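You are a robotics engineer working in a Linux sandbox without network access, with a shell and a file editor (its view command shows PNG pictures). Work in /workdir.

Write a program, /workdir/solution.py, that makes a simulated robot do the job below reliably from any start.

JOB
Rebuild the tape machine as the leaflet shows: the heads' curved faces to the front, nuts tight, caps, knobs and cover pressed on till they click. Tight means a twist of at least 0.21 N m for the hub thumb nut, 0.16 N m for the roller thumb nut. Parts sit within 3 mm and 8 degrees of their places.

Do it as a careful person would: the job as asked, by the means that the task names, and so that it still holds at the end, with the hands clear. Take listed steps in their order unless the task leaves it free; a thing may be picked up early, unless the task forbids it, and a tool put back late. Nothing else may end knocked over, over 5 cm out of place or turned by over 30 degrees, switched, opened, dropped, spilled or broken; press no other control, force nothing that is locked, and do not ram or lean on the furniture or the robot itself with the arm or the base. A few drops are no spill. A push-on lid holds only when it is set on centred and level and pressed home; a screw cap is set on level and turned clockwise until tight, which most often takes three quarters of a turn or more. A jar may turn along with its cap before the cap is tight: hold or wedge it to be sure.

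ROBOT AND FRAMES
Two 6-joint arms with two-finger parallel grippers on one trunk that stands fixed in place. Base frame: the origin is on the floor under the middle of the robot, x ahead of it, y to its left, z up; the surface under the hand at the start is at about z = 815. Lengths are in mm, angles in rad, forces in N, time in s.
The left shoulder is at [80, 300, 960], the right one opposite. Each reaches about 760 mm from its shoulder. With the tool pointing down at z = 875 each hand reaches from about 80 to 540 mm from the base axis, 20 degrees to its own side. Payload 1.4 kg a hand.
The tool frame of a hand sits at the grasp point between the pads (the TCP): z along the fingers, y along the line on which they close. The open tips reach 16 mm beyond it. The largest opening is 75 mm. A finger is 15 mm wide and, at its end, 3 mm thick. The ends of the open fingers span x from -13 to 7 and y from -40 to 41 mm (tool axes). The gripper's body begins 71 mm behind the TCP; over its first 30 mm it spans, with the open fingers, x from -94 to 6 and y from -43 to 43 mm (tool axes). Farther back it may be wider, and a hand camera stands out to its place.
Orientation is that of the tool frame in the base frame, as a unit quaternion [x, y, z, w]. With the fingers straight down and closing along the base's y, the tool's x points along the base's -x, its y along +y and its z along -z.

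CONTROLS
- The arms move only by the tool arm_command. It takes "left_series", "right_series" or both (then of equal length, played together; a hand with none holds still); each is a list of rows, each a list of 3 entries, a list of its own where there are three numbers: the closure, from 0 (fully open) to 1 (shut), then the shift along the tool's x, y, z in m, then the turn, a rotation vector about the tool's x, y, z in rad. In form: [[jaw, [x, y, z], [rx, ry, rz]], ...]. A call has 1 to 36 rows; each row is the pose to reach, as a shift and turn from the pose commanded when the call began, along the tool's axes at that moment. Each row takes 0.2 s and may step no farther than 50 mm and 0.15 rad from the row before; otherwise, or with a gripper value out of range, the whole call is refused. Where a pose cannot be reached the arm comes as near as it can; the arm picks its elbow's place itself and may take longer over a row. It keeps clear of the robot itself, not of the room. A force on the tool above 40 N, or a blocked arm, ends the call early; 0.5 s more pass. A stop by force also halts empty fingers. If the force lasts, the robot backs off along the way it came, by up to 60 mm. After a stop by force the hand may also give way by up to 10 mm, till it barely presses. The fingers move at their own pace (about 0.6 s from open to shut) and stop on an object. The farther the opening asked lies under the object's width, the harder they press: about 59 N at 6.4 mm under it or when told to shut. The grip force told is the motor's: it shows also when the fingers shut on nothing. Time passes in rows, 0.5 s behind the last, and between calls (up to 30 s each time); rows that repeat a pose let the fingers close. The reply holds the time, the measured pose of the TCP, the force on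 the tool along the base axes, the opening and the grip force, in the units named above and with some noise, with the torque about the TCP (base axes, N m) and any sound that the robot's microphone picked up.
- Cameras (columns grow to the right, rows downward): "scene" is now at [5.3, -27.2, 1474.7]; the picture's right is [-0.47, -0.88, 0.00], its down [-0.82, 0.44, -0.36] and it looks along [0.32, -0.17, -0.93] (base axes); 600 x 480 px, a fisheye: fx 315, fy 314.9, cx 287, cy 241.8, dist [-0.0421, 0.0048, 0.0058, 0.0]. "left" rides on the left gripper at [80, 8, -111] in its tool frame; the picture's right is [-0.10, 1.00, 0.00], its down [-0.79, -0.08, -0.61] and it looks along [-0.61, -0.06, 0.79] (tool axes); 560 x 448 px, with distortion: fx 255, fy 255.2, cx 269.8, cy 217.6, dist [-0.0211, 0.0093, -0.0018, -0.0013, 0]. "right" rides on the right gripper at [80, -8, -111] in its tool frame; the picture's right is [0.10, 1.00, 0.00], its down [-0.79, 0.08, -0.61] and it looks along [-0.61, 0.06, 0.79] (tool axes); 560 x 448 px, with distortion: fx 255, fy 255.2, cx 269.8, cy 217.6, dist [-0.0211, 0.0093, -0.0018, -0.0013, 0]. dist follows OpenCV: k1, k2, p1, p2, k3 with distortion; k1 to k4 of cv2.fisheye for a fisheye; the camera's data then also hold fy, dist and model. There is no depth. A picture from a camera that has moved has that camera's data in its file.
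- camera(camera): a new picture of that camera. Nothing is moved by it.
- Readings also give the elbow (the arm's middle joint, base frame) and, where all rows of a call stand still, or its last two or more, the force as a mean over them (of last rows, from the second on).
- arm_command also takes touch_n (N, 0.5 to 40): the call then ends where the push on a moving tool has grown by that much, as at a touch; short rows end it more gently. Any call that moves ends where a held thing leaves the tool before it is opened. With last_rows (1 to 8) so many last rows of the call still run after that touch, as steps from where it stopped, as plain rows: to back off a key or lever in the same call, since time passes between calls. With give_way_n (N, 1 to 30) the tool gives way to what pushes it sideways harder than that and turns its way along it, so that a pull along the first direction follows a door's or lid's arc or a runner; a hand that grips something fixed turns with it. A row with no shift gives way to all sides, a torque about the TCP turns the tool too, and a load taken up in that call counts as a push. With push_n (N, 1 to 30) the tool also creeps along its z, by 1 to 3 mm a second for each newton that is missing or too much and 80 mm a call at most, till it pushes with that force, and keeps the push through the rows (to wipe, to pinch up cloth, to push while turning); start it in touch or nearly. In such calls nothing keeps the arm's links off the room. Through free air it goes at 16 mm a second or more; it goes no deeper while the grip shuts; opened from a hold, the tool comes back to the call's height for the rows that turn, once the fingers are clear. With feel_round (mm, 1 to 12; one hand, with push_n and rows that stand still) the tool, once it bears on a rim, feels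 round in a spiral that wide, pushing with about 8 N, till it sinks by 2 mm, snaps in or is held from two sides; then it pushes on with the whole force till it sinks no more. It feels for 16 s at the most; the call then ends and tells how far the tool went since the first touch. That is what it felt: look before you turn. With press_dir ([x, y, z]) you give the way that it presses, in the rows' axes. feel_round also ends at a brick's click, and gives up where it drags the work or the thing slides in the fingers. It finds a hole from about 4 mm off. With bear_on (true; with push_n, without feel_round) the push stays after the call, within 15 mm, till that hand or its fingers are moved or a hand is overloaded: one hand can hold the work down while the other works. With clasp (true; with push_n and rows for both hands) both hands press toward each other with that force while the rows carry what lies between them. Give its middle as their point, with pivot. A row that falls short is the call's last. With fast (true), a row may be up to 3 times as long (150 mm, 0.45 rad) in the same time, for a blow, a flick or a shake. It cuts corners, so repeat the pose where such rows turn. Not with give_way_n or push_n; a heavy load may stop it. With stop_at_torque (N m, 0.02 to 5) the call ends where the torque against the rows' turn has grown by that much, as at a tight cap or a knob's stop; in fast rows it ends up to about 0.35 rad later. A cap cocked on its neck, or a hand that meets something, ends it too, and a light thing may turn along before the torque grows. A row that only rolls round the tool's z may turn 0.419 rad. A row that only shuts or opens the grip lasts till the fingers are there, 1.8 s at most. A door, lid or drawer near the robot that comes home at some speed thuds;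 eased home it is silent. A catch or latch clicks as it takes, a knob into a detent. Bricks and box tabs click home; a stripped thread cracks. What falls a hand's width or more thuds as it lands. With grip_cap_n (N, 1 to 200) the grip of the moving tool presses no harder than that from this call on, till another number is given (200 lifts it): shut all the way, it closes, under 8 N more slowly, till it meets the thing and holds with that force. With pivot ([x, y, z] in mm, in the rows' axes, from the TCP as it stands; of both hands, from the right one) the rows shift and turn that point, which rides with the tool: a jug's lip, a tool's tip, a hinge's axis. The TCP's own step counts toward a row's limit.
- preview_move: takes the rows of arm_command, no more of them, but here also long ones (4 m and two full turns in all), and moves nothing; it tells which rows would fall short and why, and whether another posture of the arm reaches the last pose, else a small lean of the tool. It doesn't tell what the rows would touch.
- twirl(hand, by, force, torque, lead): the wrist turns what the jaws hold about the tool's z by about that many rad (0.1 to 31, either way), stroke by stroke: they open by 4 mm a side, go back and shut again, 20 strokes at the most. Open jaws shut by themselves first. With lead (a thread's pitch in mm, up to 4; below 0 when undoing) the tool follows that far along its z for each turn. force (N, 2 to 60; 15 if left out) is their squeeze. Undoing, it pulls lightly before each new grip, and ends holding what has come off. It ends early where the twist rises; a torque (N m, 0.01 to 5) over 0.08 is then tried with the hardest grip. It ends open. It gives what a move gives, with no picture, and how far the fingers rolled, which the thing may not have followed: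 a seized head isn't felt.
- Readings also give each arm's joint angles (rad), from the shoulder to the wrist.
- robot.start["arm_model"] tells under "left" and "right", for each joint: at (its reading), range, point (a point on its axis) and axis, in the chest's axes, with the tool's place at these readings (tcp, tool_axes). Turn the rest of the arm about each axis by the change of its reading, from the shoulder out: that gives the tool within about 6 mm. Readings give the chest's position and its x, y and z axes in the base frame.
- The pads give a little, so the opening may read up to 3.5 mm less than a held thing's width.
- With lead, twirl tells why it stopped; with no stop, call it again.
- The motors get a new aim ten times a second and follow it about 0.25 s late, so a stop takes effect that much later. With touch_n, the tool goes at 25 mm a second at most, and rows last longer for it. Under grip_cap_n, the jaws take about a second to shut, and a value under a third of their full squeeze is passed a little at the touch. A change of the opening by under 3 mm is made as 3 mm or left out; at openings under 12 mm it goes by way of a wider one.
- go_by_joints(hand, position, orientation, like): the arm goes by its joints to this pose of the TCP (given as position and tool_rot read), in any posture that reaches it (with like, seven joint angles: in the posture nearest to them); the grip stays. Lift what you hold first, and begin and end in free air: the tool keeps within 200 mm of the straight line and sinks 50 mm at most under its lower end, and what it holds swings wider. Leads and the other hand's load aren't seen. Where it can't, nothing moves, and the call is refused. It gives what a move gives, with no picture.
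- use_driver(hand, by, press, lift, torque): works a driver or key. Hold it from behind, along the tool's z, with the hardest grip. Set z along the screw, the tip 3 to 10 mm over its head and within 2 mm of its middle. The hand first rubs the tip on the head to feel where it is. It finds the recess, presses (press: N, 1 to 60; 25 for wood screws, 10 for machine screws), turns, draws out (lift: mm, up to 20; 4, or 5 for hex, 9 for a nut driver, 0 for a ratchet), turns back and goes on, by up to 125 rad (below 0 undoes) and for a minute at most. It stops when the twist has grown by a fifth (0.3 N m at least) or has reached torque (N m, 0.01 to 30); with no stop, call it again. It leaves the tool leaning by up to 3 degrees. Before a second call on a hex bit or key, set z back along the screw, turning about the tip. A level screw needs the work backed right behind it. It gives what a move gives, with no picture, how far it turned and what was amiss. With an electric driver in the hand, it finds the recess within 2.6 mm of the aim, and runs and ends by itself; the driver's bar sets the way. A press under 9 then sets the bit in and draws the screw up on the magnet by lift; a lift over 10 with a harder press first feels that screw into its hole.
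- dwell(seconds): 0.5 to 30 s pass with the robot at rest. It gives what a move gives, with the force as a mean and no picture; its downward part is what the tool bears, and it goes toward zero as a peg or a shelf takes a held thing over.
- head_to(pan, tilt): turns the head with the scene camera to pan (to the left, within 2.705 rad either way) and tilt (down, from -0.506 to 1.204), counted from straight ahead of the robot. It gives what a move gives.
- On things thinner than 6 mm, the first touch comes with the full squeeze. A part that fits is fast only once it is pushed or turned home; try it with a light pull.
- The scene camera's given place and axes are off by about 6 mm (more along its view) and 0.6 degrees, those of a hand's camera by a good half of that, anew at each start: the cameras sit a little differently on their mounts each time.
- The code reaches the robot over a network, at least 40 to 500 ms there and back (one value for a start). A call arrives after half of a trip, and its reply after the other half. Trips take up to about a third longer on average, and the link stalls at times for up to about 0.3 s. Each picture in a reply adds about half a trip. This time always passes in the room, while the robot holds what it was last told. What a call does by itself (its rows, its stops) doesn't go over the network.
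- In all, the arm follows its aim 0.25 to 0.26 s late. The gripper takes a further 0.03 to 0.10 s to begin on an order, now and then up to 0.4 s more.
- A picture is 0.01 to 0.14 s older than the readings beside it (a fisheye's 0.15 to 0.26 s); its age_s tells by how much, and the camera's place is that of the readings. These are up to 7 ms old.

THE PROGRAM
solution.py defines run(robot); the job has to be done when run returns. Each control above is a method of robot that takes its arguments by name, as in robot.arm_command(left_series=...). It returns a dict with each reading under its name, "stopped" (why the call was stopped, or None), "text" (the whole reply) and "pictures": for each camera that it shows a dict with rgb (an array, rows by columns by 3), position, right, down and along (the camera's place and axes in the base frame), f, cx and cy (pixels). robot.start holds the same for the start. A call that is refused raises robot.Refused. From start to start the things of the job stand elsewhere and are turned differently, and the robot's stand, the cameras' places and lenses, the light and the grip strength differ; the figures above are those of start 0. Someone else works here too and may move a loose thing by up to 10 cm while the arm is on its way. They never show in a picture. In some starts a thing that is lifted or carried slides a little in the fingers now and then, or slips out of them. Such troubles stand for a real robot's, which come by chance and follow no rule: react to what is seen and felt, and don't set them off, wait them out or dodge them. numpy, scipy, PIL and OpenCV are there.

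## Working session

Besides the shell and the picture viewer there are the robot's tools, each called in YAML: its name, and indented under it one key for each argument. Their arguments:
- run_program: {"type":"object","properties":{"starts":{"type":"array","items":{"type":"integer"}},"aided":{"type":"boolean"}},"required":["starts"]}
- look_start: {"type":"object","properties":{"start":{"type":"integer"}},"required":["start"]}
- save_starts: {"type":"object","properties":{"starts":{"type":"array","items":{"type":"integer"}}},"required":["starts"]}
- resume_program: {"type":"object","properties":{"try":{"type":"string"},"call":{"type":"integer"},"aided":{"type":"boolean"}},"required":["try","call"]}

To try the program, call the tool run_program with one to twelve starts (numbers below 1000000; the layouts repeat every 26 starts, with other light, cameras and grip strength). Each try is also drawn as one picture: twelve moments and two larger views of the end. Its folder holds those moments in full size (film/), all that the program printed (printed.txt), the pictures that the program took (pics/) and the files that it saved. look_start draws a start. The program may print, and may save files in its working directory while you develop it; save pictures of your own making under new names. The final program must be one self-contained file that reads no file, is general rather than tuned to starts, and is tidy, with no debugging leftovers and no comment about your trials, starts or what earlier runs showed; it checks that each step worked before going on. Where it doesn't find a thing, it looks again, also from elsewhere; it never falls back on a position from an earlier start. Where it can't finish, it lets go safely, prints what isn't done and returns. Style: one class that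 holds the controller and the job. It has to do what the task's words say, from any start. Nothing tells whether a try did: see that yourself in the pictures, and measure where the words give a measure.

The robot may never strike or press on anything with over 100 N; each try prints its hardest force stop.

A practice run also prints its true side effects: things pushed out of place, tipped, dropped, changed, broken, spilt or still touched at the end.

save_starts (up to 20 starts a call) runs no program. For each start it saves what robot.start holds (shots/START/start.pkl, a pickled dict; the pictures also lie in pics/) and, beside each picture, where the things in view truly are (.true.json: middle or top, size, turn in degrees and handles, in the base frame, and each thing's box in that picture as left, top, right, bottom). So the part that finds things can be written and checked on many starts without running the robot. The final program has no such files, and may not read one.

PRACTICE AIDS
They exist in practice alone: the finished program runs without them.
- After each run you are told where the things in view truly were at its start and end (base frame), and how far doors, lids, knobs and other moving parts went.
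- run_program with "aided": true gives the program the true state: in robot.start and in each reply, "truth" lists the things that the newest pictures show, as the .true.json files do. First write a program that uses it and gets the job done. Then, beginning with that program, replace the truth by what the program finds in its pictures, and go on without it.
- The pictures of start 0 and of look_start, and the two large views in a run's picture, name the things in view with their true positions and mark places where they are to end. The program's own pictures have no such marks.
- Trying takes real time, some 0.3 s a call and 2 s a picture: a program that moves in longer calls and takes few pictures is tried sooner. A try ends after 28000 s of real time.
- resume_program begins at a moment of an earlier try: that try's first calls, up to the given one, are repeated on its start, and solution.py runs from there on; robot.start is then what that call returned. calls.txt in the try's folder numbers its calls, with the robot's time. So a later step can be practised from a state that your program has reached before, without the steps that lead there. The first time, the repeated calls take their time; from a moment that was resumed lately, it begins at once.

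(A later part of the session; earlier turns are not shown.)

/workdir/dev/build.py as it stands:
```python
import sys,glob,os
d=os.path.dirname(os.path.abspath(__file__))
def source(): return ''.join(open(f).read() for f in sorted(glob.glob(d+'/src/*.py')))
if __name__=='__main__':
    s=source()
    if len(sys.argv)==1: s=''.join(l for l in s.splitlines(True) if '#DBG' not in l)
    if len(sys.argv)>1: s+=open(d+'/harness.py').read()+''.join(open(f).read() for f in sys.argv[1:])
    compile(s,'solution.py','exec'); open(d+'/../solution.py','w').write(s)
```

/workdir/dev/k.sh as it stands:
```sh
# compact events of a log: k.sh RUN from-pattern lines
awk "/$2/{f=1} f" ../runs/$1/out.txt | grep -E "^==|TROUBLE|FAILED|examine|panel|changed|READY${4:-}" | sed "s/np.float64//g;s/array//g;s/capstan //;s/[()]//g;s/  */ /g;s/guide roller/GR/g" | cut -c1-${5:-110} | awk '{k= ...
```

run_program:
  starts: [182]
  aided: true

```text
start 182: the program ran to its end; ended at 696 s after 254 calls; force stops 0; side effects: none; picture: runs/040_start182/film.png
truly, at the start (base frame, mm): reel table middle [605.0, 68.0, 747.0], turned -28.0 degrees; hub adaptor middle [612.0, -172.0, 753.0], turned 7.0 degrees; guide roller middle [621.0, 226.0, 750.0], turned 146.0 degrees; reel table middle [520.0, -666.0, 747.0], turned 110.0 degrees; guide roller middle [508.0, -557.0, 750.0], turned 87.0 degrees; erase head middle [471.0, 115.0, 751.0], turned -110.0 degrees; record head middle [407.0, 95.0, 751.0], turned -17.0 degrees; playback head middle [255.0, -28.0, 751.0], turned 125.0 degrees; capstan sleeve middle [319.0, 255.0, 752.0], turned 105.0 degrees; hub thumb nut middle [418.0, 0.0, 748.0], turned -101.0 degrees; roller cap middle [520.0, 131.0, 747.0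], turned -78.0 degrees; level knob middle [468.0, 68.0, 750.0], turned -52.0 degrees; hub thumb nut middle [460.0, -453.0, 748.0], turned -87.0 degrees; roller cap middle [409.0, -516.0, 747.0], turned -104.0 degrees; level knob middle [307.0, -665.0, 750.0], turned -102.0 degrees; head cover middle [284.0, -527.0, 757.0], turned -61.0 degrees
truly, at the end (base frame, mm): reel table middle [605.0, 68.0, 747.0], turned -28.0 degrees; guide roller middle [621.0, 226.0, 750.0], turned 146.0 degrees; reel table middle [520.0, -666.0, 747.0], turned 110.0 degrees; guide roller middle [508.0, -557.0, 750.0], turned 87.0 degrees; erase head middle [382.0, -194.0, 831.0], turned -89.0 degrees; pinch roller middle [590.0, -508.0, 750.0], turned 29.0 degrees; level knob middle [327.0, -158.0, 827.0], turned -81.0 degrees; hub thumb nut middle [460.0, -453.0, 748.0], turned -87.0 degrees; roller cap middle [409.0, -516.0, 747.0], turned -104.0 degrees; level knob middle [327.0, -103.0, 827.0], turned -39.0 degrees; head cover middle [385.0, -228.0, 832.0], turned 90.0 degrees; roller thumb nut middle [259.0, -423.0, 748.0], turned -116.0 degrees; tape machine deck rewind key middle [299.0, -273.0, 785.0], slid to -0.0 (shut 0.0, open 2.0); tape machine deck stop key middle [299.0, -305.0, 785.0], slid to -0.0 (shut 0.0, open 2.0); tape machine deck play key middle [299.0, -337.0, 785.0], slid to -0.0 (shut 0.0, open 2.0); tape machine deck record key middle [299.0, -369.0, 785.0], slid to -0.0 (shut 0.0, open 2.0)
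truly, parts that move: tape machine deck record key slides from 0 (shut) to 2 (open) mm: -0 at the start, -0 to -0 on the way, -0 at the end; tape machine deck play key slides from 0 (shut) to 2 (open) mm: -0 at the start, -0 to -0 on the way, -0 at the end; tape machine deck rewind key slides from 0 (shut) to 2 (open) mm: -0 at the start, -0 to -0 on the way, -0 at the end; tape machine deck stop key slides from 0 (shut) to 2 (open) mm: -0 at the start, -0 to -0 on the way, -0 at the end
```

```bash
cd /workdir/dev; ./k.sh 040_start182 'LEFT level' 20 '|####'; python3 build.py; cmp ../solution.py final_040.py && echo clean; rm -rf src_040; cp -r src src_040
```

```text
#### LEFT level knob on head cover [-42. 9. 33.] 451.4 157
 examine 217 True level knob [0 0 1] [-41. 9. 33.] -0.0 74 85 T[ 1. -1. 1.] 0
 examine 219 True level knob [0 0 1] [-41. 8. 33.] -0.0 78 85 T[ 1. -0. 1.] 0
 panel level knob [-41. 8. 33.] 0.9
== level knob 627.9 222 [-41. 8.] True 'right', 0.2, 0.2, 'pitch', 0.0, ''
== level knob 657.7 238 [ 42. 294.] True 'left', 0.4, 0.5, 'pitch', 0.4, ''
#### OK level knob 695.6
clean
```

run_program:
  starts: [312,313,314,315,316,317,318,319,320,321,322,323]

```text
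start 312: the program ran to its end; ended at 1660 s after 524 calls; force stops 0; side effects: none; picture: runs/041_start312/film.png
truly, at the start (base frame, mm): reel table middle [605.0, 68.0, 747.0], turned -28.0 degrees; hub adaptor middle [612.0, -172.0, 753.0], turned 7.0 degrees; guide roller middle [621.0, 226.0, 750.0], turned 146.0 degrees; reel table middle [520.0, -666.0, 747.0], turned 110.0 degrees; guide roller middle [509.0, -557.0, 750.0], turned 87.0 degrees; erase head middle [471.0, 115.0, 751.0], turned -110.0 degrees; record head middle [407.0, 95.0, 751.0], turned -17.0 degrees; playback head middle [255.0, -28.0, 751.0], turned 125.0 degrees; capstan sleeve middle [319.0, 255.0, 752.0], turned 105.0 degrees; pinch roller middle [590.0, -507.0, 750.0], turned 29.0 degrees; hub thumb nut middle [418.0, 0.0, 748.0], turned -101.0 degrees; roller cap middle [520.0, 131.0, 747.0], turned -78.0 degrees; level knob middle [468.0, 68.0, 750.0], turned -52.0 degrees; hub thumb nut middle [461.0, -453.0, 748.0], turned -87.0 degrees; roller cap middle [409.0, -516.0, 747.0], turned -104.0 degrees; level knob middle [307.0, -665.0, 750.0], turned -101.0 degrees
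truly, at the end (base frame, mm): reel table middle [480.0, -113.0, 822.0], turned -51.0 degrees; hub adaptor middle [480.0, -113.0, 842.0], turned -10.0 degrees; guide roller middle [380.0, -73.0, 825.0], turned 108.0 degrees; reel table middle [480.0, -343.0, 822.0], turned 140.0 degrees; hub adaptor middle [480.0, -343.0, 842.0], turned 27.0 degrees; guide roller middle [380.0, -383.0, 825.0], turned 102.0 degrees; erase head middle [382.0, -194.0, 831.0], turned -91.0 degrees; pinch roller middle [359.0, -322.0, 825.0], turned 43.0 degrees; hub thumb nut middle [480.0, -113.0, 863.0], turned 89.0 degrees; roller cap middle [380.0, -73.0, 843.0], turned -110.0 degrees; level knob middle [327.0, -103.0, 827.0], turned -74.0 degrees; hub thumb nut middle [480.0, -343.0, 863.0], turned -109.0 degrees; roller cap middle [380.0, -383.0, 843.0], turned -82.0 degrees; level knob middle [327.0, -158.0, 827.0], turned -11.0 degrees; head cover middle [385.0, -228.0, 832.0], turned 90.0 degrees; roller thumb nut middle [359.0, -322.0, 843.0], turned 6.0 degrees
truly, parts that move: tape machine deck rewind key slides from 0 (shut) to 2 (open) mm: -0 at the start, -0 to -0 on the way, -0 at the end; tape machine deck play key slides from 0 (shut) to 2 (open) mm: -0 at the start, -0 to -0 on the way, -0 at the end; tape machine deck record key slides from 0 (shut) to 2 (open) mm: -0 at the start, -0 to -0 on the way, -0 at the end
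The tape machine is rebuilt.

start 313: the program ran to its end; ended at 1739 s after 677 calls; force stops 0; side effects: none; picture: runs/041_start313/film.png
truly, at the start (base frame, mm): reel table middle [314.0, 97.0, 747.0], turned 26.0 degrees; hub adaptor middle [698.0, 139.0, 753.0], turned -23.0 degrees; guide roller middle [342.0, -13.0, 750.0], turned -95.0 degrees; reel table middle [654.0, -186.0, 747.0], turned -106.0 degrees; hub adaptor middle [655.0, -319.0, 753.0], turned -74.0 degrees; guide roller middle [329.0, -713.0, 750.0], turned -53.0 degrees; erase head middle [414.0, 71.0, 751.0], turned -78.0 degrees; record head middle [300.0, -79.0, 751.0], turned -91.0 degrees; playback head middle [542.0, -44.0, 751.0], turned -84.0 degrees; capstan sleeve middle [533.0, 237.0, 752.0], turned 85.0 degrees; pinch roller middle [429.0, -526.0, 750.0], turned -41.0 degrees; hub thumb nut middle [418.0, -56.0, 748.0], turned -118.0 degrees; roller cap middle [521.0, 141.0, 747.0], turned -51.0 degrees; level knob middle [448.0, 167.0, 750.0], turned -7.0 degrees; hub thumb nut middle [616.0, -487.0, 748.0], turned -77.0 degrees; level knob middle [347.0, -655.0, 750.0], turned 81.0 degrees
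truly, at the end (base frame, mm): reel table middle [530.0, -163.0, 822.0], turned -13.0 degrees; hub adaptor middle [530.0, -393.0, 842.0], turned -104.0 degrees; guide roller middle [431.0, -123.0, 825.0], turned -119.0 degrees; reel table middle [530.0, -393.0, 822.0], turned -124.0 degrees; hub adaptor middle [530.0, -163.0, 842.0], turned -52.0 degrees; guide roller middle [430.0, -433.0, 825.0], turned -46.0 degrees; erase head middle [432.0, -244.0, 831.0], turned -91.0 degrees; pinch roller middle [409.0, -372.0, 825.0], turned 1.0 degrees; hub thumb nut middle [530.0, -163.0, 863.0], turned -94.0 degrees; roller cap middle [430.0, -123.0, 843.0], turned -81.0 degrees; level knob middle [377.0, -153.0, 827.0], turned -37.0 degrees; hub thumb nut middle [530.0, -393.0, 863.0], turned -55.0 degrees; roller cap middle [430.0, -433.0, 843.0], turned -173.0 degrees; level knob middle [377.0, -208.0, 827.0], turned 157.0 degrees; head cover middle [435.0, -278.0, 832.0], turned -90.0 degrees; roller thumb nut middle [409.0, -372.0, 843.0], turned -44.0 degrees
Trying again: what the fingers met is not as wide as the reel table.
Trying again: what the fingers met is not as wide as the reel table.
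Trying again: what the fingers met is not as wide as the hub adaptor.
The tape machine is rebuilt.

start 314: the program ran to its end; ended at 1399 s after 521 calls; force stops 0; side effects: none; picture: runs/041_start314/film.png
truly, at the start (base frame, mm): reel table middle [512.0, -80.0, 747.0], turned 25.0 degrees; hub adaptor middle [409.0, 302.0, 753.0], turned 154.0 degrees; guide roller middle [184.0, 133.0, 750.0], turned 154.0 degrees; reel table middle [513.0, -222.0, 747.0], turned 64.0 degrees; hub adaptor middle [439.0, -400.0, 753.0], turned 98.0 degrees; guide roller middle [520.0, -556.0, 750.0], turned 4.0 degrees; erase head middle [206.0, 190.0, 751.0], turned -122.0 degrees; record head middle [261.0, 203.0, 751.0], turned -64.0 degrees; playback head middle [294.0, 93.0, 751.0], turned -122.0 degrees; capstan sleeve middle [169.0, 14.0, 752.0], turned -9.0 degrees; hub thumb nut middle [415.0, 149.0, 748.0], turned -79.0 degrees; roller cap middle [281.0, 298.0, 747.0], turned -102.0 degrees; level knob middle [193.0, 236.0, 750.0], turned 103.0 degrees; hub thumb nut middle [296.0, -446.0, 748.0], turned -86.0 degrees; roller cap middle [381.0, -536.0, 747.0], turned -86.0 degrees; level knob middle [375.0, -396.0, 750.0], turned -98.0 degrees
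truly, at the end (base frame, mm): reel table middle [380.0, -13.0, 822.0], turned 62.0 degrees; hub adaptor middle [380.0, -13.0, 842.0], turned 108.0 degrees; guide roller middle [280.0, 27.0, 825.0], turned 102.0 degrees; reel table middle [380.0, -243.0, 822.0], turned 62.0 degrees; hub adaptor middle [380.0, -243.0, 842.0], turned 128.0 degrees; guide roller middle [280.0, -283.0, 825.0], turned 36.0 degrees; capstan sleeve middle [297.0, -216.0, 827.0], turned 29.0 degrees; pinch roller middle [259.0, -223.0, 825.0], turned 68.0 degrees; hub thumb nut middle [380.0, -13.0, 863.0], turned -105.0 degrees; roller cap middle [280.0, 27.0, 843.0], turned -156.0 degrees; level knob middle [227.0, -3.0, 827.0], turned 103.0 degrees; hub thumb nut middle [380.0, -243.0, 863.0], turned -45.0 degrees; roller cap middle [280.0, -283.0, 843.0], turned -41.0 degrees; level knob middle [227.0, -58.0, 827.0], turned -22.0 degrees; head cover middle [285.0, -128.0, 832.0], turned 90.0 degrees; roller thumb nut middle [259.0, -222.0, 843.0], turned -172.0 degrees
Trying again: the fingers did not come down round the roller thumb nut.
The tape machine is rebuilt.

start 315: the program ran to its end; ended at 1716 s after 648 calls; force stops 0; side effects: none; picture: runs/041_start315/film.png
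truly, at the start (base frame, mm): reel table middle [501.0, 514.0, 747.0], turned 3.0 degrees; hub adaptor middle [662.0, 263.0, 753.0], turned 119.0 degrees; guide roller middle [618.0, 490.0, 750.0], turned -142.0 degrees; reel table middle [703.0, -210.0, 747.0], turned -161.0 degrees; hub adaptor middle [455.0, -236.0, 753.0], turned -22.0 degrees; guide roller middle [381.0, -121.0, 750.0], turned 100.0 degrees; erase head middle [358.0, 209.0, 751.0], turned -57.0 degrees; record head middle [378.0, 150.0, 751.0], turned 162.0 degrees; playback head middle [420.0, 251.0, 751.0], turned -92.0 degrees; capstan sleeve middle [553.0, 390.0, 752.0], turned -72.0 degrees; pinch roller middle [378.0, -17.0, 750.0], turned 10.0 degrees; hub thumb nut middle [497.0, 326.0, 748.0], turned -59.0 degrees; level knob middle [457.0, 391.0, 750.0], turned -93.0 degrees; hub thumb nut middle [629.0, -269.0, 748.0], turned -65.0 degrees; roller cap middle [619.0, -451.0, 747.0], turned -90.0 degrees; level knob middle [563.0, -277.0, 750.0], turned -76.0 degrees
truly, at the end (base frame, mm): reel table middle [580.0, 137.0, 822.0], turned -43.0 degrees; hub adaptor middle [580.0, 137.0, 842.0], turned 127.0 degrees; guide roller middle [480.0, 177.0, 825.0], turned 172.0 degrees; reel table middle [580.0, -93.0, 822.0], turned 177.0 degrees; hub adaptor middle [580.0, -93.0, 842.0], turned -15.0 degrees; guide roller middle [480.0, -133.0, 825.0], turned 123.0 degrees; capstan sleeve middle [497.0, -66.0, 827.0], turned -49.0 degrees; pinch roller middle [458.0, -72.0, 825.0], turned -38.0 degrees; hub thumb nut middle [580.0, 137.0, 863.0], turned -88.0 degrees; roller cap middle [480.0, 177.0, 843.0], turned -14.0 degrees; level knob middle [427.0, 147.0, 827.0], turned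 -125.0 degrees; hub thumb nut middle [580.0, -93.0, 863.0], turned -66.0 degrees; roller cap middle [480.0, -133.0, 843.0], turned -52.0 degrees; level knob middle [427.0, 92.0, 827.0], turned -30.0 degrees; head cover middle [485.0, 22.0, 832.0], turned -90.0 degrees; roller thumb nut middle [459.0, -72.0, 843.0], turned -51.0 degrees
Trying again: what the fingers met is not as wide as the erase head.
Trying again: the record head does not sit well in the fingers.
Trying again: the fingers did not come down round the playback head.
Trying again: the fingers did not come down round the playback head.
Trying again: the capstan sleeve is not seen on its post.
The tape machine is rebuilt.

start 316: the program ran to its end; ended at 1221 s after 474 calls; force stops 0; side effects: none; picture: runs/041_start316/film.png
truly, at the start (base frame, mm): reel table middle [722.0, 329.0, 747.0], turned -82.0 degrees; hub adaptor middle [618.0, 501.0, 753.0], turned 119.0 degrees; guide roller middle [314.0, 125.0, 750.0], turned -7.0 degrees; reel table middle [583.0, -178.0, 747.0], turned -176.0 degrees; hub adaptor middle [510.0, -289.0, 753.0], turned 66.0 degrees; guide roller middle [300.0, -31.0, 750.0], turned 100.0 degrees; erase head middle [435.0, 377.0, 751.0], turned -74.0 degrees; record head middle [308.0, 350.0, 751.0], turned -115.0 degrees; playback head middle [413.0, 324.0, 751.0], turned -112.0 degrees; capstan sleeve middle [597.0, 341.0, 752.0], turned 1.0 degrees; hub thumb nut middle [535.0, 347.0, 748.0], turned 39.0 degrees; roller cap middle [354.0, 400.0, 747.0], turned -22.0 degrees; level knob middle [375.0, 444.0, 750.0], turned -68.0 degrees; hub thumb nut middle [385.0, -145.0, 748.0], turned -121.0 degrees; roller cap middle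 [390.0, -347.0, 747.0], turned 151.0 degrees; level knob middle [439.0, -378.0, 750.0], turned -80.0 degrees
truly, at the end (base frame, mm): reel table middle [531.0, 187.0, 822.0], turned -97.0 degrees; hub adaptor middle [530.0, 187.0, 842.0], turned 81.0 degrees; guide roller middle [430.0, 227.0, 825.0], turned -172.0 degrees; reel table middle [530.0, -43.0, 822.0], turned 146.0 degrees; hub adaptor middle [530.0, -43.0, 842.0], turned 98.0 degrees; guide roller middle [430.0, -83.0, 825.0], turned -6.0 degrees; capstan sleeve middle [447.0, -16.0, 827.0], turned -25.0 degrees; pinch roller middle [409.0, -22.0, 825.0], turned -113.0 degrees; hub thumb nut middle [530.0, 187.0, 863.0], turned 8.0 degrees; roller cap middle [430.0, 227.0, 843.0], turned -52.0 degrees; level knob middle [377.0, 197.0, 827.0], turned -106.0 degrees; hub thumb nut middle [530.0, -43.0, 863.0], turned -124.0 degrees; roller cap middle [430.0, -83.0, 843.0], turned -170.0 degrees; level knob middle [377.0, 142.0, 827.0], turned -13.0 degrees; head cover middle [435.0, 72.0, 832.0], turned -90.0 degrees; roller thumb nut middle [409.0, -22.0, 843.0], turned -53.0 degrees
The tape machine is rebuilt.

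start 317: the program ran to its end; ended at 1968 s after 705 calls; force stops 0; side effects: none; picture: runs/041_start317/film.png
truly, at the start (base frame, mm): hub adaptor middle [268.0, 631.0, 753.0], turned 153.0 degrees; guide roller middle [471.0, 645.0, 750.0], turned -2.0 degrees; reel table middle [548.0, -230.0, 747.0], turned 47.0 degrees; hub adaptor middle [270.0, 50.0, 753.0], turned 11.0 degrees; erase head middle [358.0, 484.0, 751.0], turned -103.0 degrees; record head middle [246.0, 303.0, 751.0], turned -150.0 degrees; playback head middle [308.0, 390.0, 751.0], turned -105.0 degrees; capstan sleeve middle [290.0, 560.0, 752.0], turned -124.0 degrees; pinch roller middle [446.0, -302.0, 750.0], turned 168.0 degrees; level knob middle [422.0, 544.0, 750.0], turned -30.0 degrees; hub thumb nut middle [515.0, -105.0, 748.0], turned -83.0 degrees; roller cap middle [445.0, -228.0, 747.0], turned 136.0 degrees; level knob middle [370.0, -246.0, 750.0], turned -73.0 degrees; head cover middle [267.0, -148.0, 757.0], turned 41.0 degrees; roller thumb nut middle [369.0, -176.0, 748.0], turned -120.0 degrees; tape machine deck rewind key middle [299.0, 127.0, 785.0], slid to -0.0 (shut 0.0, open 2.0)
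truly, at the end (base frame, mm): reel table middle [480.0, 287.0, 822.0], turned -68.0 degrees; hub adaptor middle [480.0, 287.0, 842.0], turned 92.0 degrees; guide roller middle [380.0, 327.0, 825.0], turned -41.0 degrees; reel table middle [480.0, 57.0, 822.0], turned 85.0 degrees; hub adaptor middle [480.0, 57.0, 842.0], turned -102.0 degrees; guide roller middle [380.0, 17.0, 825.0], turned -84.0 degrees; capstan sleeve middle [397.0, 84.0, 827.0], turned 177.0 degrees; pinch roller middle [359.0, 78.0, 825.0], turned -140.0 degrees; hub thumb nut middle [480.0, 287.0, 863.0], turned 74.0 degrees; roller cap middle [380.0, 327.0, 843.0], turned -109.0 degrees; level knob middle [327.0, 297.0, 827.0], turned -68.0 degrees; hub thumb nut middle [480.0, 57.0, 863.0], turned -127.0 degrees; roller cap middle [380.0, 17.0, 843.0], turned 165.0 degrees; level knob middle [327.0, 242.0, 827.0], turned -11.0 degrees; head cover middle [385.0, 172.0, 832.0], turned -90.0 degrees; roller thumb nut middle [359.0, 78.0, 843.0], turned -46.0 degrees
truly, parts that move: tape machine deck rewind key slides from 0 (shut) to 2 (open) mm: -0 at the start, -0 to -0 on the way, -0 at the end; tape machine deck record key slides from 0 (shut) to 2 (open) mm: -0 at the start, -0 to -0 on the way, -0 at the end
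Trying again: the head cover did not come down behind the guide roller.
Trying again: no hand could take hold of the head cover.
Trying again: no hand could take hold of the head cover.
Trying again: no hand could take hold of the head cover.
Trying again: no hand could take hold of the head cover.
Trying again: no hand could take hold of the head cover.
Trying again: no hand could take hold of the head cover.
Trying again: no hand could take hold of the head cover.
Trying again: no hand could take hold of the reel table.
Trying again: no hand could take hold of the reel table.
The tape machine is rebuilt.

start 318: the program ran to its end; ended at 1490 s after 571 calls; force stops 0; side effects: none; picture: runs/041_start318/film.png
truly, at the start (base frame, mm): reel table middle [382.0, 550.0, 747.0], turned 102.0 degrees; hub adaptor middle [491.0, 333.0, 753.0], turned 11.0 degrees; guide roller middle [473.0, 419.0, 750.0], turned 137.0 degrees; reel table middle [227.0, -393.0, 747.0], turned -157.0 degrees; hub adaptor middle [582.0, -369.0, 753.0], turned -22.0 degrees; guide roller middle [562.0, -289.0, 750.0], turned 170.0 degrees; erase head middle [252.0, 345.0, 751.0], turned -102.0 degrees; record head middle [222.0, 195.0, 751.0], turned -98.0 degrees; playback head middle [250.0, 265.0, 751.0], turned -75.0 degrees; capstan sleeve middle [528.0, 270.0, 752.0], turned 118.0 degrees; hub thumb nut middle [337.0, 254.0, 748.0], turned -69.0 degrees; roller cap middle [419.0, 325.0, 747.0], turned 8.0 degrees; level knob middle [288.0, 422.0, 750.0], turned -66.0 degrees; hub thumb nut middle [288.0, -238.0, 748.0], turned -2.0 degrees; roller cap middle [301.0, -339.0, 747.0], turned -101.0 degrees; level knob middle [371.0, -313.0, 750.0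], turned 39.0 degrees
truly, at the end (base frame, mm): reel table middle [430.0, 137.0, 822.0], turned 35.0 degrees; hub adaptor middle [430.0, 137.0, 842.0], turned -19.0 degrees; guide roller middle [330.0, 177.0, 825.0], turned 91.0 degrees; reel table middle [430.0, -93.0, 822.0], turned -165.0 degrees; hub adaptor middle [430.0, -93.0, 842.0], turned 16.0 degrees; guide roller middle [330.0, -133.0, 825.0], turned -161.0 degrees; erase head middle [332.0, 56.0, 831.0], turned -89.0 degrees; pinch roller middle [309.0, -72.0, 825.0], turned 19.0 degrees; hub thumb nut middle [430.0, 137.0, 863.0], turned 152.0 degrees; roller cap middle [330.0, 177.0, 843.0], turned -22.0 degrees; level knob middle [277.0, 147.0, 827.0], turned -134.0 degrees; hub thumb nut middle [430.0, -93.0, 863.0], turned 20.0 degrees; roller cap middle [330.0, -133.0, 843.0], turned -64.0 degrees; level knob middle [277.0, 92.0, 827.0], turned 99.0 degrees; head cover middle [335.0, 22.0, 832.0], turned 90.0 degrees; roller thumb nut middle [309.0, -72.0, 843.0], turned -64.0 degrees
Trying again: no hand could take hold of the head cover.
Trying again: no hand could take hold of the head cover.
Trying again: no hand could take hold of the head cover.
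The tape machine is rebuilt.

start 319: the program ran to its end; ended at 1228 s after 479 calls; force stops 0; side effects: none; picture: runs/041_start319/film.png
truly, at the start (base frame, mm): reel table middle [413.0, 434.0, 747.0], turned -91.0 degrees; hub adaptor middle [345.0, 336.0, 753.0], turned 177.0 degrees; guide roller middle [532.0, 297.0, 750.0], turned -1.0 degrees; reel table middle [668.0, -305.0, 747.0], turned -50.0 degrees; hub adaptor middle [672.0, -218.0, 753.0], turned 98.0 degrees; guide roller middle [326.0, -65.0, 750.0], turned 94.0 degrees; erase head middle [435.0, 286.0, 751.0], turned -165.0 degrees; record head middle [379.0, 274.0, 751.0], turned -56.0 degrees; playback head middle [302.0, 107.0, 751.0], turned -121.0 degrees; capstan sleeve middle [554.0, 449.0, 752.0], turned -89.0 degrees; pinch roller middle [475.0, -543.0, 750.0], turned -11.0 degrees; hub thumb nut middle [568.0, 246.0, 748.0], turned -162.0 degrees; roller cap middle [616.0, 352.0, 747.0], turned -83.0 degrees; level knob middle [503.0, 250.0, 750.0], turned -67.0 degrees; hub thumb nut middle [419.0, -255.0, 748.0], turned -68.0 degrees; roller cap middle [342.0, -489.0, 747.0], turned -128.0 degrees
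truly, at the end (base frame, mm): reel table middle [530.0, 86.0, 822.0], turned -136.0 degrees; hub adaptor middle [530.0, 87.0, 842.0], turned 146.0 degrees; guide roller middle [430.0, 127.0, 825.0], turned -16.0 degrees; reel table middle [530.0, -143.0, 822.0], turned -26.0 degrees; hub adaptor middle [530.0, -144.0, 842.0], turned 105.0 degrees; guide roller middle [430.0, -183.0, 825.0], turned 34.0 degrees; erase head middle [433.0, 6.0, 831.0], turned -91.0 degrees; pinch roller middle [409.0, -122.0, 825.0], turned 49.0 degrees; hub thumb nut middle [530.0, 87.0, 863.0], turned 164.0 degrees; roller cap middle [430.0, 127.0, 843.0], turned -113.0 degrees; level knob middle [377.0, 97.0, 827.0], turned -98.0 degrees; hub thumb nut middle [530.0, -143.0, 863.0], turned 111.0 degrees; roller cap middle [430.0, -183.0, 843.0], turned -77.0 degrees; level knob middle [377.0, 42.0, 827.0], turned -56.0 degrees; head cover middle [435.0, -28.0, 832.0], turned -90.0 degrees; roller thumb nut middle [409.0, -122.0, 843.0], turned 12.0 degrees
The tape machine is rebuilt.

start 320: the program ran to its end; ended at 1359 s after 494 calls; force stops 0; side effects: none; picture: runs/041_start320/film.png
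truly, at the start (base frame, mm): reel table middle [309.0, 92.0, 747.0], turned 175.0 degrees; hub adaptor middle [591.0, 278.0, 753.0], turned 30.0 degrees; guide roller middle [681.0, 339.0, 750.0], turned -161.0 degrees; reel table middle [637.0, -298.0, 747.0], turned 12.0 degrees; hub adaptor middle [567.0, -398.0, 753.0], turned -90.0 degrees; guide roller middle [319.0, -51.0, 750.0], turned -74.0 degrees; erase head middle [421.0, 329.0, 751.0], turned 130.0 degrees; record head middle [330.0, 306.0, 751.0], turned -109.0 degrees; playback head middle [403.0, 270.0, 751.0], turned -115.0 degrees; capstan sleeve middle [598.0, 346.0, 752.0], turned -44.0 degrees; pinch roller middle [345.0, -393.0, 750.0], turned -45.0 degrees; hub thumb nut middle [488.0, 338.0, 748.0], turned -112.0 degrees; roller cap middle [596.0, 442.0, 747.0], turned -66.0 degrees; level knob middle [345.0, 409.0, 750.0], turned 150.0 degrees; hub thumb nut middle [473.0, -202.0, 748.0], turned -65.0 degrees; roller cap middle [452.0, -313.0, 747.0], turned 160.0 degrees
truly, at the end (base frame, mm): reel table middle [530.0, 137.0, 822.0], turned 48.0 degrees; hub adaptor middle [530.0, 137.0, 842.0], turned 30.0 degrees; guide roller middle [430.0, 177.0, 825.0], turned 176.0 degrees; reel table middle [530.0, -94.0, 822.0], turned 34.0 degrees; hub adaptor middle [530.0, -93.0, 842.0], turned -53.0 degrees; guide roller middle [430.0, -133.0, 825.0], turned 98.0 degrees; capstan sleeve middle [447.0, -66.0, 827.0], turned -68.0 degrees; pinch roller middle [409.0, -72.0, 825.0], turned 7.0 degrees; hub thumb nut middle [530.0, 137.0, 863.0], turned -149.0 degrees; roller cap middle [430.0, 177.0, 843.0], turned -94.0 degrees; level knob middle [377.0, 147.0, 827.0], turned 104.0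 degrees; hub thumb nut middle [530.0, -93.0, 863.0], turned -88.0 degrees; roller cap middle [430.0, -133.0, 843.0], turned -174.0 degrees; level knob middle [377.0, 92.0, 827.0], turned -13.0 degrees; head cover middle [435.0, 22.0, 832.0], turned -90.0 degrees; roller thumb nut middle [409.0, -72.0, 843.0], turned -68.0 degrees
The tape machine is rebuilt.

start 321: the program ran to its end; ended at 1967 s after 690 calls; force stops 0; side effects: none; picture: runs/041_start321/film.png
truly, at the start (base frame, mm): reel table middle [492.0, 503.0, 747.0], turned -26.0 degrees; hub adaptor middle [635.0, 248.0, 753.0], turned 143.0 degrees; hub adaptor middle [419.0, -561.0, 753.0], turned 176.0 degrees; guide roller middle [729.0, -244.0, 750.0], turned 28.0 degrees; record head middle [379.0, 218.0, 751.0], turned -71.0 degrees; playback head middle [446.0, 206.0, 751.0], turned -69.0 degrees; capstan sleeve middle [367.0, 136.0, 752.0], turned -43.0 degrees; pinch roller middle [581.0, -488.0, 750.0], turned -163.0 degrees; hub thumb nut middle [433.0, 273.0, 748.0], turned 122.0 degrees; level knob middle [385.0, 363.0, 750.0], turned -148.0 degrees; hub thumb nut middle [471.0, -271.0, 748.0], turned 29.0 degrees; roller cap middle [539.0, -350.0, 747.0], turned 90.0 degrees; level knob middle [461.0, -408.0, 750.0], turned -70.0 degrees; head cover middle [397.0, -384.0, 757.0], turned -90.0 degrees; roller thumb nut middle [485.0, -341.0, 748.0], turned -20.0 degrees; tape machine deck rewind key middle [399.0, -73.0, 785.0], slid to -0.0 (shut 0.0, open 2.0)
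truly, at the end (base frame, mm): reel table middle [581.0, 87.0, 822.0], turned -70.0 degrees; hub adaptor middle [580.0, 87.0, 842.0], turned 128.0 degrees; guide roller middle [480.0, 127.0, 825.0], turned -113.0 degrees; reel table middle [579.0, -143.0, 822.0], turned 78.0 degrees; hub adaptor middle [580.0, -143.0, 842.0], turned -131.0 degrees; guide roller middle [480.0, -183.0, 825.0], turned 35.0 degrees; capstan sleeve middle [497.0, -116.0, 827.0], turned -22.0 degrees; pinch roller middle [459.0, -122.0, 825.0], turned -119.0 degrees; hub thumb nut middle [580.0, 87.0, 863.0], turned 92.0 degrees; roller cap middle [480.0, 127.0, 843.0], turned 165.0 degrees; level knob middle [427.0, 97.0, 827.0], turned 174.0 degrees; hub thumb nut middle [580.0, -143.0, 863.0], turned -26.0 degrees; roller cap middle [480.0, -183.0, 843.0], turned 114.0 degrees; level knob middle [427.0, 42.0, 827.0], turned -11.0 degrees; head cover middle [485.0, -28.0, 832.0], turned 90.0 degrees; roller thumb nut middle [459.0, -122.0, 843.0], turned 7.0 degrees
truly, parts that move: tape machine deck rewind key slides from 0 (shut) to 2 (open) mm: -0 at the start, -0 to -0 on the way, -0 at the end; tape machine deck record key slides from 0 (shut) to 2 (open) mm: -0 at the start, -0 to -0 on the way, -0 at the end; tape machine deck play key slides from 0 (shut) to 2 (open) mm: -0 at the start, -0 to -0 on the way, -0 at the end
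Trying again: the fingers did not come down round the playback head.
The tape machine is rebuilt.

start 322: the program ran to its end; ended at 1600 s after 596 calls; force stops 0; side effects: none; picture: runs/041_start322/film.png
truly, at the start (base frame, mm): reel table middle [476.0, 362.0, 747.0], turned 176.0 degrees; hub adaptor middle [502.0, 479.0, 753.0], turned 61.0 degrees; guide roller middle [320.0, 586.0, 750.0], turned -69.0 degrees; reel table middle [516.0, -295.0, 747.0], turned 92.0 degrees; hub adaptor middle [486.0, -182.0, 753.0], turned -170.0 degrees; guide roller middle [230.0, 61.0, 750.0], turned -57.0 degrees; erase head middle [300.0, 423.0, 751.0], turned -89.0 degrees; record head middle [231.0, 379.0, 751.0], turned -96.0 degrees; playback head middle [284.0, 353.0, 751.0], turned -56.0 degrees; capstan sleeve middle [374.0, 300.0, 752.0], turned -120.0 degrees; pinch roller middle [324.0, -402.0, 750.0], turned 70.0 degrees; hub thumb nut middle [331.0, 291.0, 748.0], turned -93.0 degrees; roller cap middle [413.0, 492.0, 747.0], turned 66.0 degrees; level knob middle [235.0, 459.0, 750.0], turned 169.0 degrees; hub thumb nut middle [370.0, -154.0, 748.0], turned -104.0 degrees; roller cap middle [476.0, -354.0, 747.0], turned -87.0 degrees
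truly, at the end (base frame, mm): reel table middle [430.0, 187.0, 822.0], turned 161.0 degrees; hub adaptor middle [430.0, 187.0, 842.0], turned 24.0 degrees; guide roller middle [330.0, 227.0, 825.0], turned -136.0 degrees; reel table middle [430.0, -43.0, 822.0], turned 130.0 degrees; hub adaptor middle [430.0, -43.0, 842.0], turned -96.0 degrees; guide roller middle [330.0, -83.0, 825.0], turned 21.0 degrees; capstan sleeve middle [347.0, -16.0, 827.0], turned 165.0 degrees; pinch roller middle [309.0, -22.0, 825.0], turned 121.0 degrees; hub thumb nut middle [430.0, 187.0, 863.0], turned 97.0 degrees; roller cap middle [330.0, 227.0, 843.0], turned 20.0 degrees; level knob middle [277.0, 197.0, 827.0], turned 94.0 degrees; hub thumb nut middle [430.0, -43.0, 863.0], turned 69.0 degrees; roller cap middle [330.0, -83.0, 843.0], turned -40.0 degrees; level knob middle [277.0, 142.0, 827.0], turned 52.0 degrees; head cover middle [335.0, 72.0, 832.0], turned -90.0 degrees; roller thumb nut middle [309.0, -22.0, 843.0], turned -58.0 degrees
Trying again: the erase head does not sit well in the fingers.
Trying again: no hand could take hold of the head cover.
Trying again: no hand could take hold of the head cover.
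Trying again: no hand could take hold of the head cover.
Trying again: no hand could take hold of the head cover.
The tape machine is rebuilt.

start 323: the program ran to its end; ended at 1469 s after 529 calls; force stops 0; side effects: none; picture: runs/041_start323/film.png
truly, at the start (base frame, mm): reel table middle [609.0, 82.0, 747.0], turned -127.0 degrees; hub adaptor middle [507.0, 495.0, 753.0], turned 86.0 degrees; guide roller middle [615.0, 236.0, 750.0], turned 136.0 degrees; reel table middle [565.0, -336.0, 747.0], turned -137.0 degrees; hub adaptor middle [525.0, -466.0, 753.0], turned 99.0 degrees; guide roller middle [394.0, -468.0, 750.0], turned 0.0 degrees; erase head middle [305.0, 238.0, 751.0], turned -79.0 degrees; record head middle [394.0, 335.0, 751.0], turned -41.0 degrees; playback head middle [238.0, 250.0, 751.0], turned -89.0 degrees; capstan sleeve middle [329.0, 380.0, 752.0], turned 131.0 degrees; pinch roller middle [599.0, -34.0, 750.0], turned 171.0 degrees; hub thumb nut middle [360.0, 253.0, 748.0], turned -102.0 degrees; roller cap middle [517.0, 382.0, 747.0], turned -116.0 degrees; level knob middle [349.0, 302.0, 750.0], turned -85.0 degrees; hub thumb nut middle [420.0, -243.0, 748.0], turned -75.0 degrees; roller cap middle [377.0, -383.0, 747.0], turned 165.0 degrees
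truly, at the end (base frame, mm): reel table middle [480.0, 137.0, 822.0], turned -121.0 degrees; hub adaptor middle [480.0, 137.0, 842.0], turned 49.0 degrees; guide roller middle [380.0, 177.0, 825.0], turned 168.0 degrees; reel table middle [480.0, -93.0, 822.0], turned -125.0 degrees; hub adaptor middle [480.0, -93.0, 842.0], turned 144.0 degrees; guide roller middle [380.0, -133.0, 825.0], turned 52.0 degrees; capstan sleeve middle [397.0, -66.0, 827.0], turned 91.0 degrees; pinch roller middle [359.0, -72.0, 825.0], turned -133.0 degrees; hub thumb nut middle [480.0, 137.0, 863.0], turned -102.0 degrees; roller cap middle [380.0, 177.0, 843.0], turned -146.0 degrees; level knob middle [327.0, 147.0, 827.0], turned -115.0 degrees; hub thumb nut middle [480.0, -93.0, 863.0], turned -64.0 degrees; roller cap middle [380.0, -133.0, 843.0], turned -157.0 degrees; level knob middle [327.0, 92.0, 827.0], turned 157.0 degrees; head cover middle [385.0, 22.0, 832.0], turned 90.0 degrees; roller thumb nut middle [359.0, -72.0, 843.0], turned 8.0 degrees
The tape machine is rebuilt.
```

```bash
cd /workdir/dev; export OMP_NUM_THREADS=1; cmp ../solution.py final_040.py && echo "solution == final_040"; cat t109.py; python3 t109.py 041 312 313 314 315 316 317; cp m.png m_a.png; python3 t109.py 041 318 319 320 321 322 323; cp m.png m_b.png
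```

```text
solution == final_040
"""montage of the last hand picture of some runs: t109.py RUN starts..."""
import sys,glob
from PIL import Image,ImageDraw
run=sys.argv[1]; ims=[]
for s in sys.argv[2:]:
    fs=sorted(f for f in glob.glob(f'../runs/{run}_start{s}/pics/*.png')+glob.glob(f'../runs/{run}_start{s}/pics/*.jpg') if 'scene' not in f)
    im=Image.open(fs[-1]).convert('RGB').rotate(180).resize((420,336)); ImageDraw.Draw(im).text((4,4),s,fill=(255,255,0)); ims.append(im)
W=4; M=Image.new('RGB',(420*W,336*((len(ims)+W-1)//W)))
for i,im in enumerate(ims): M.paste(im,(420*(i%W),336*(i//W)))
M.save('m.png')
```

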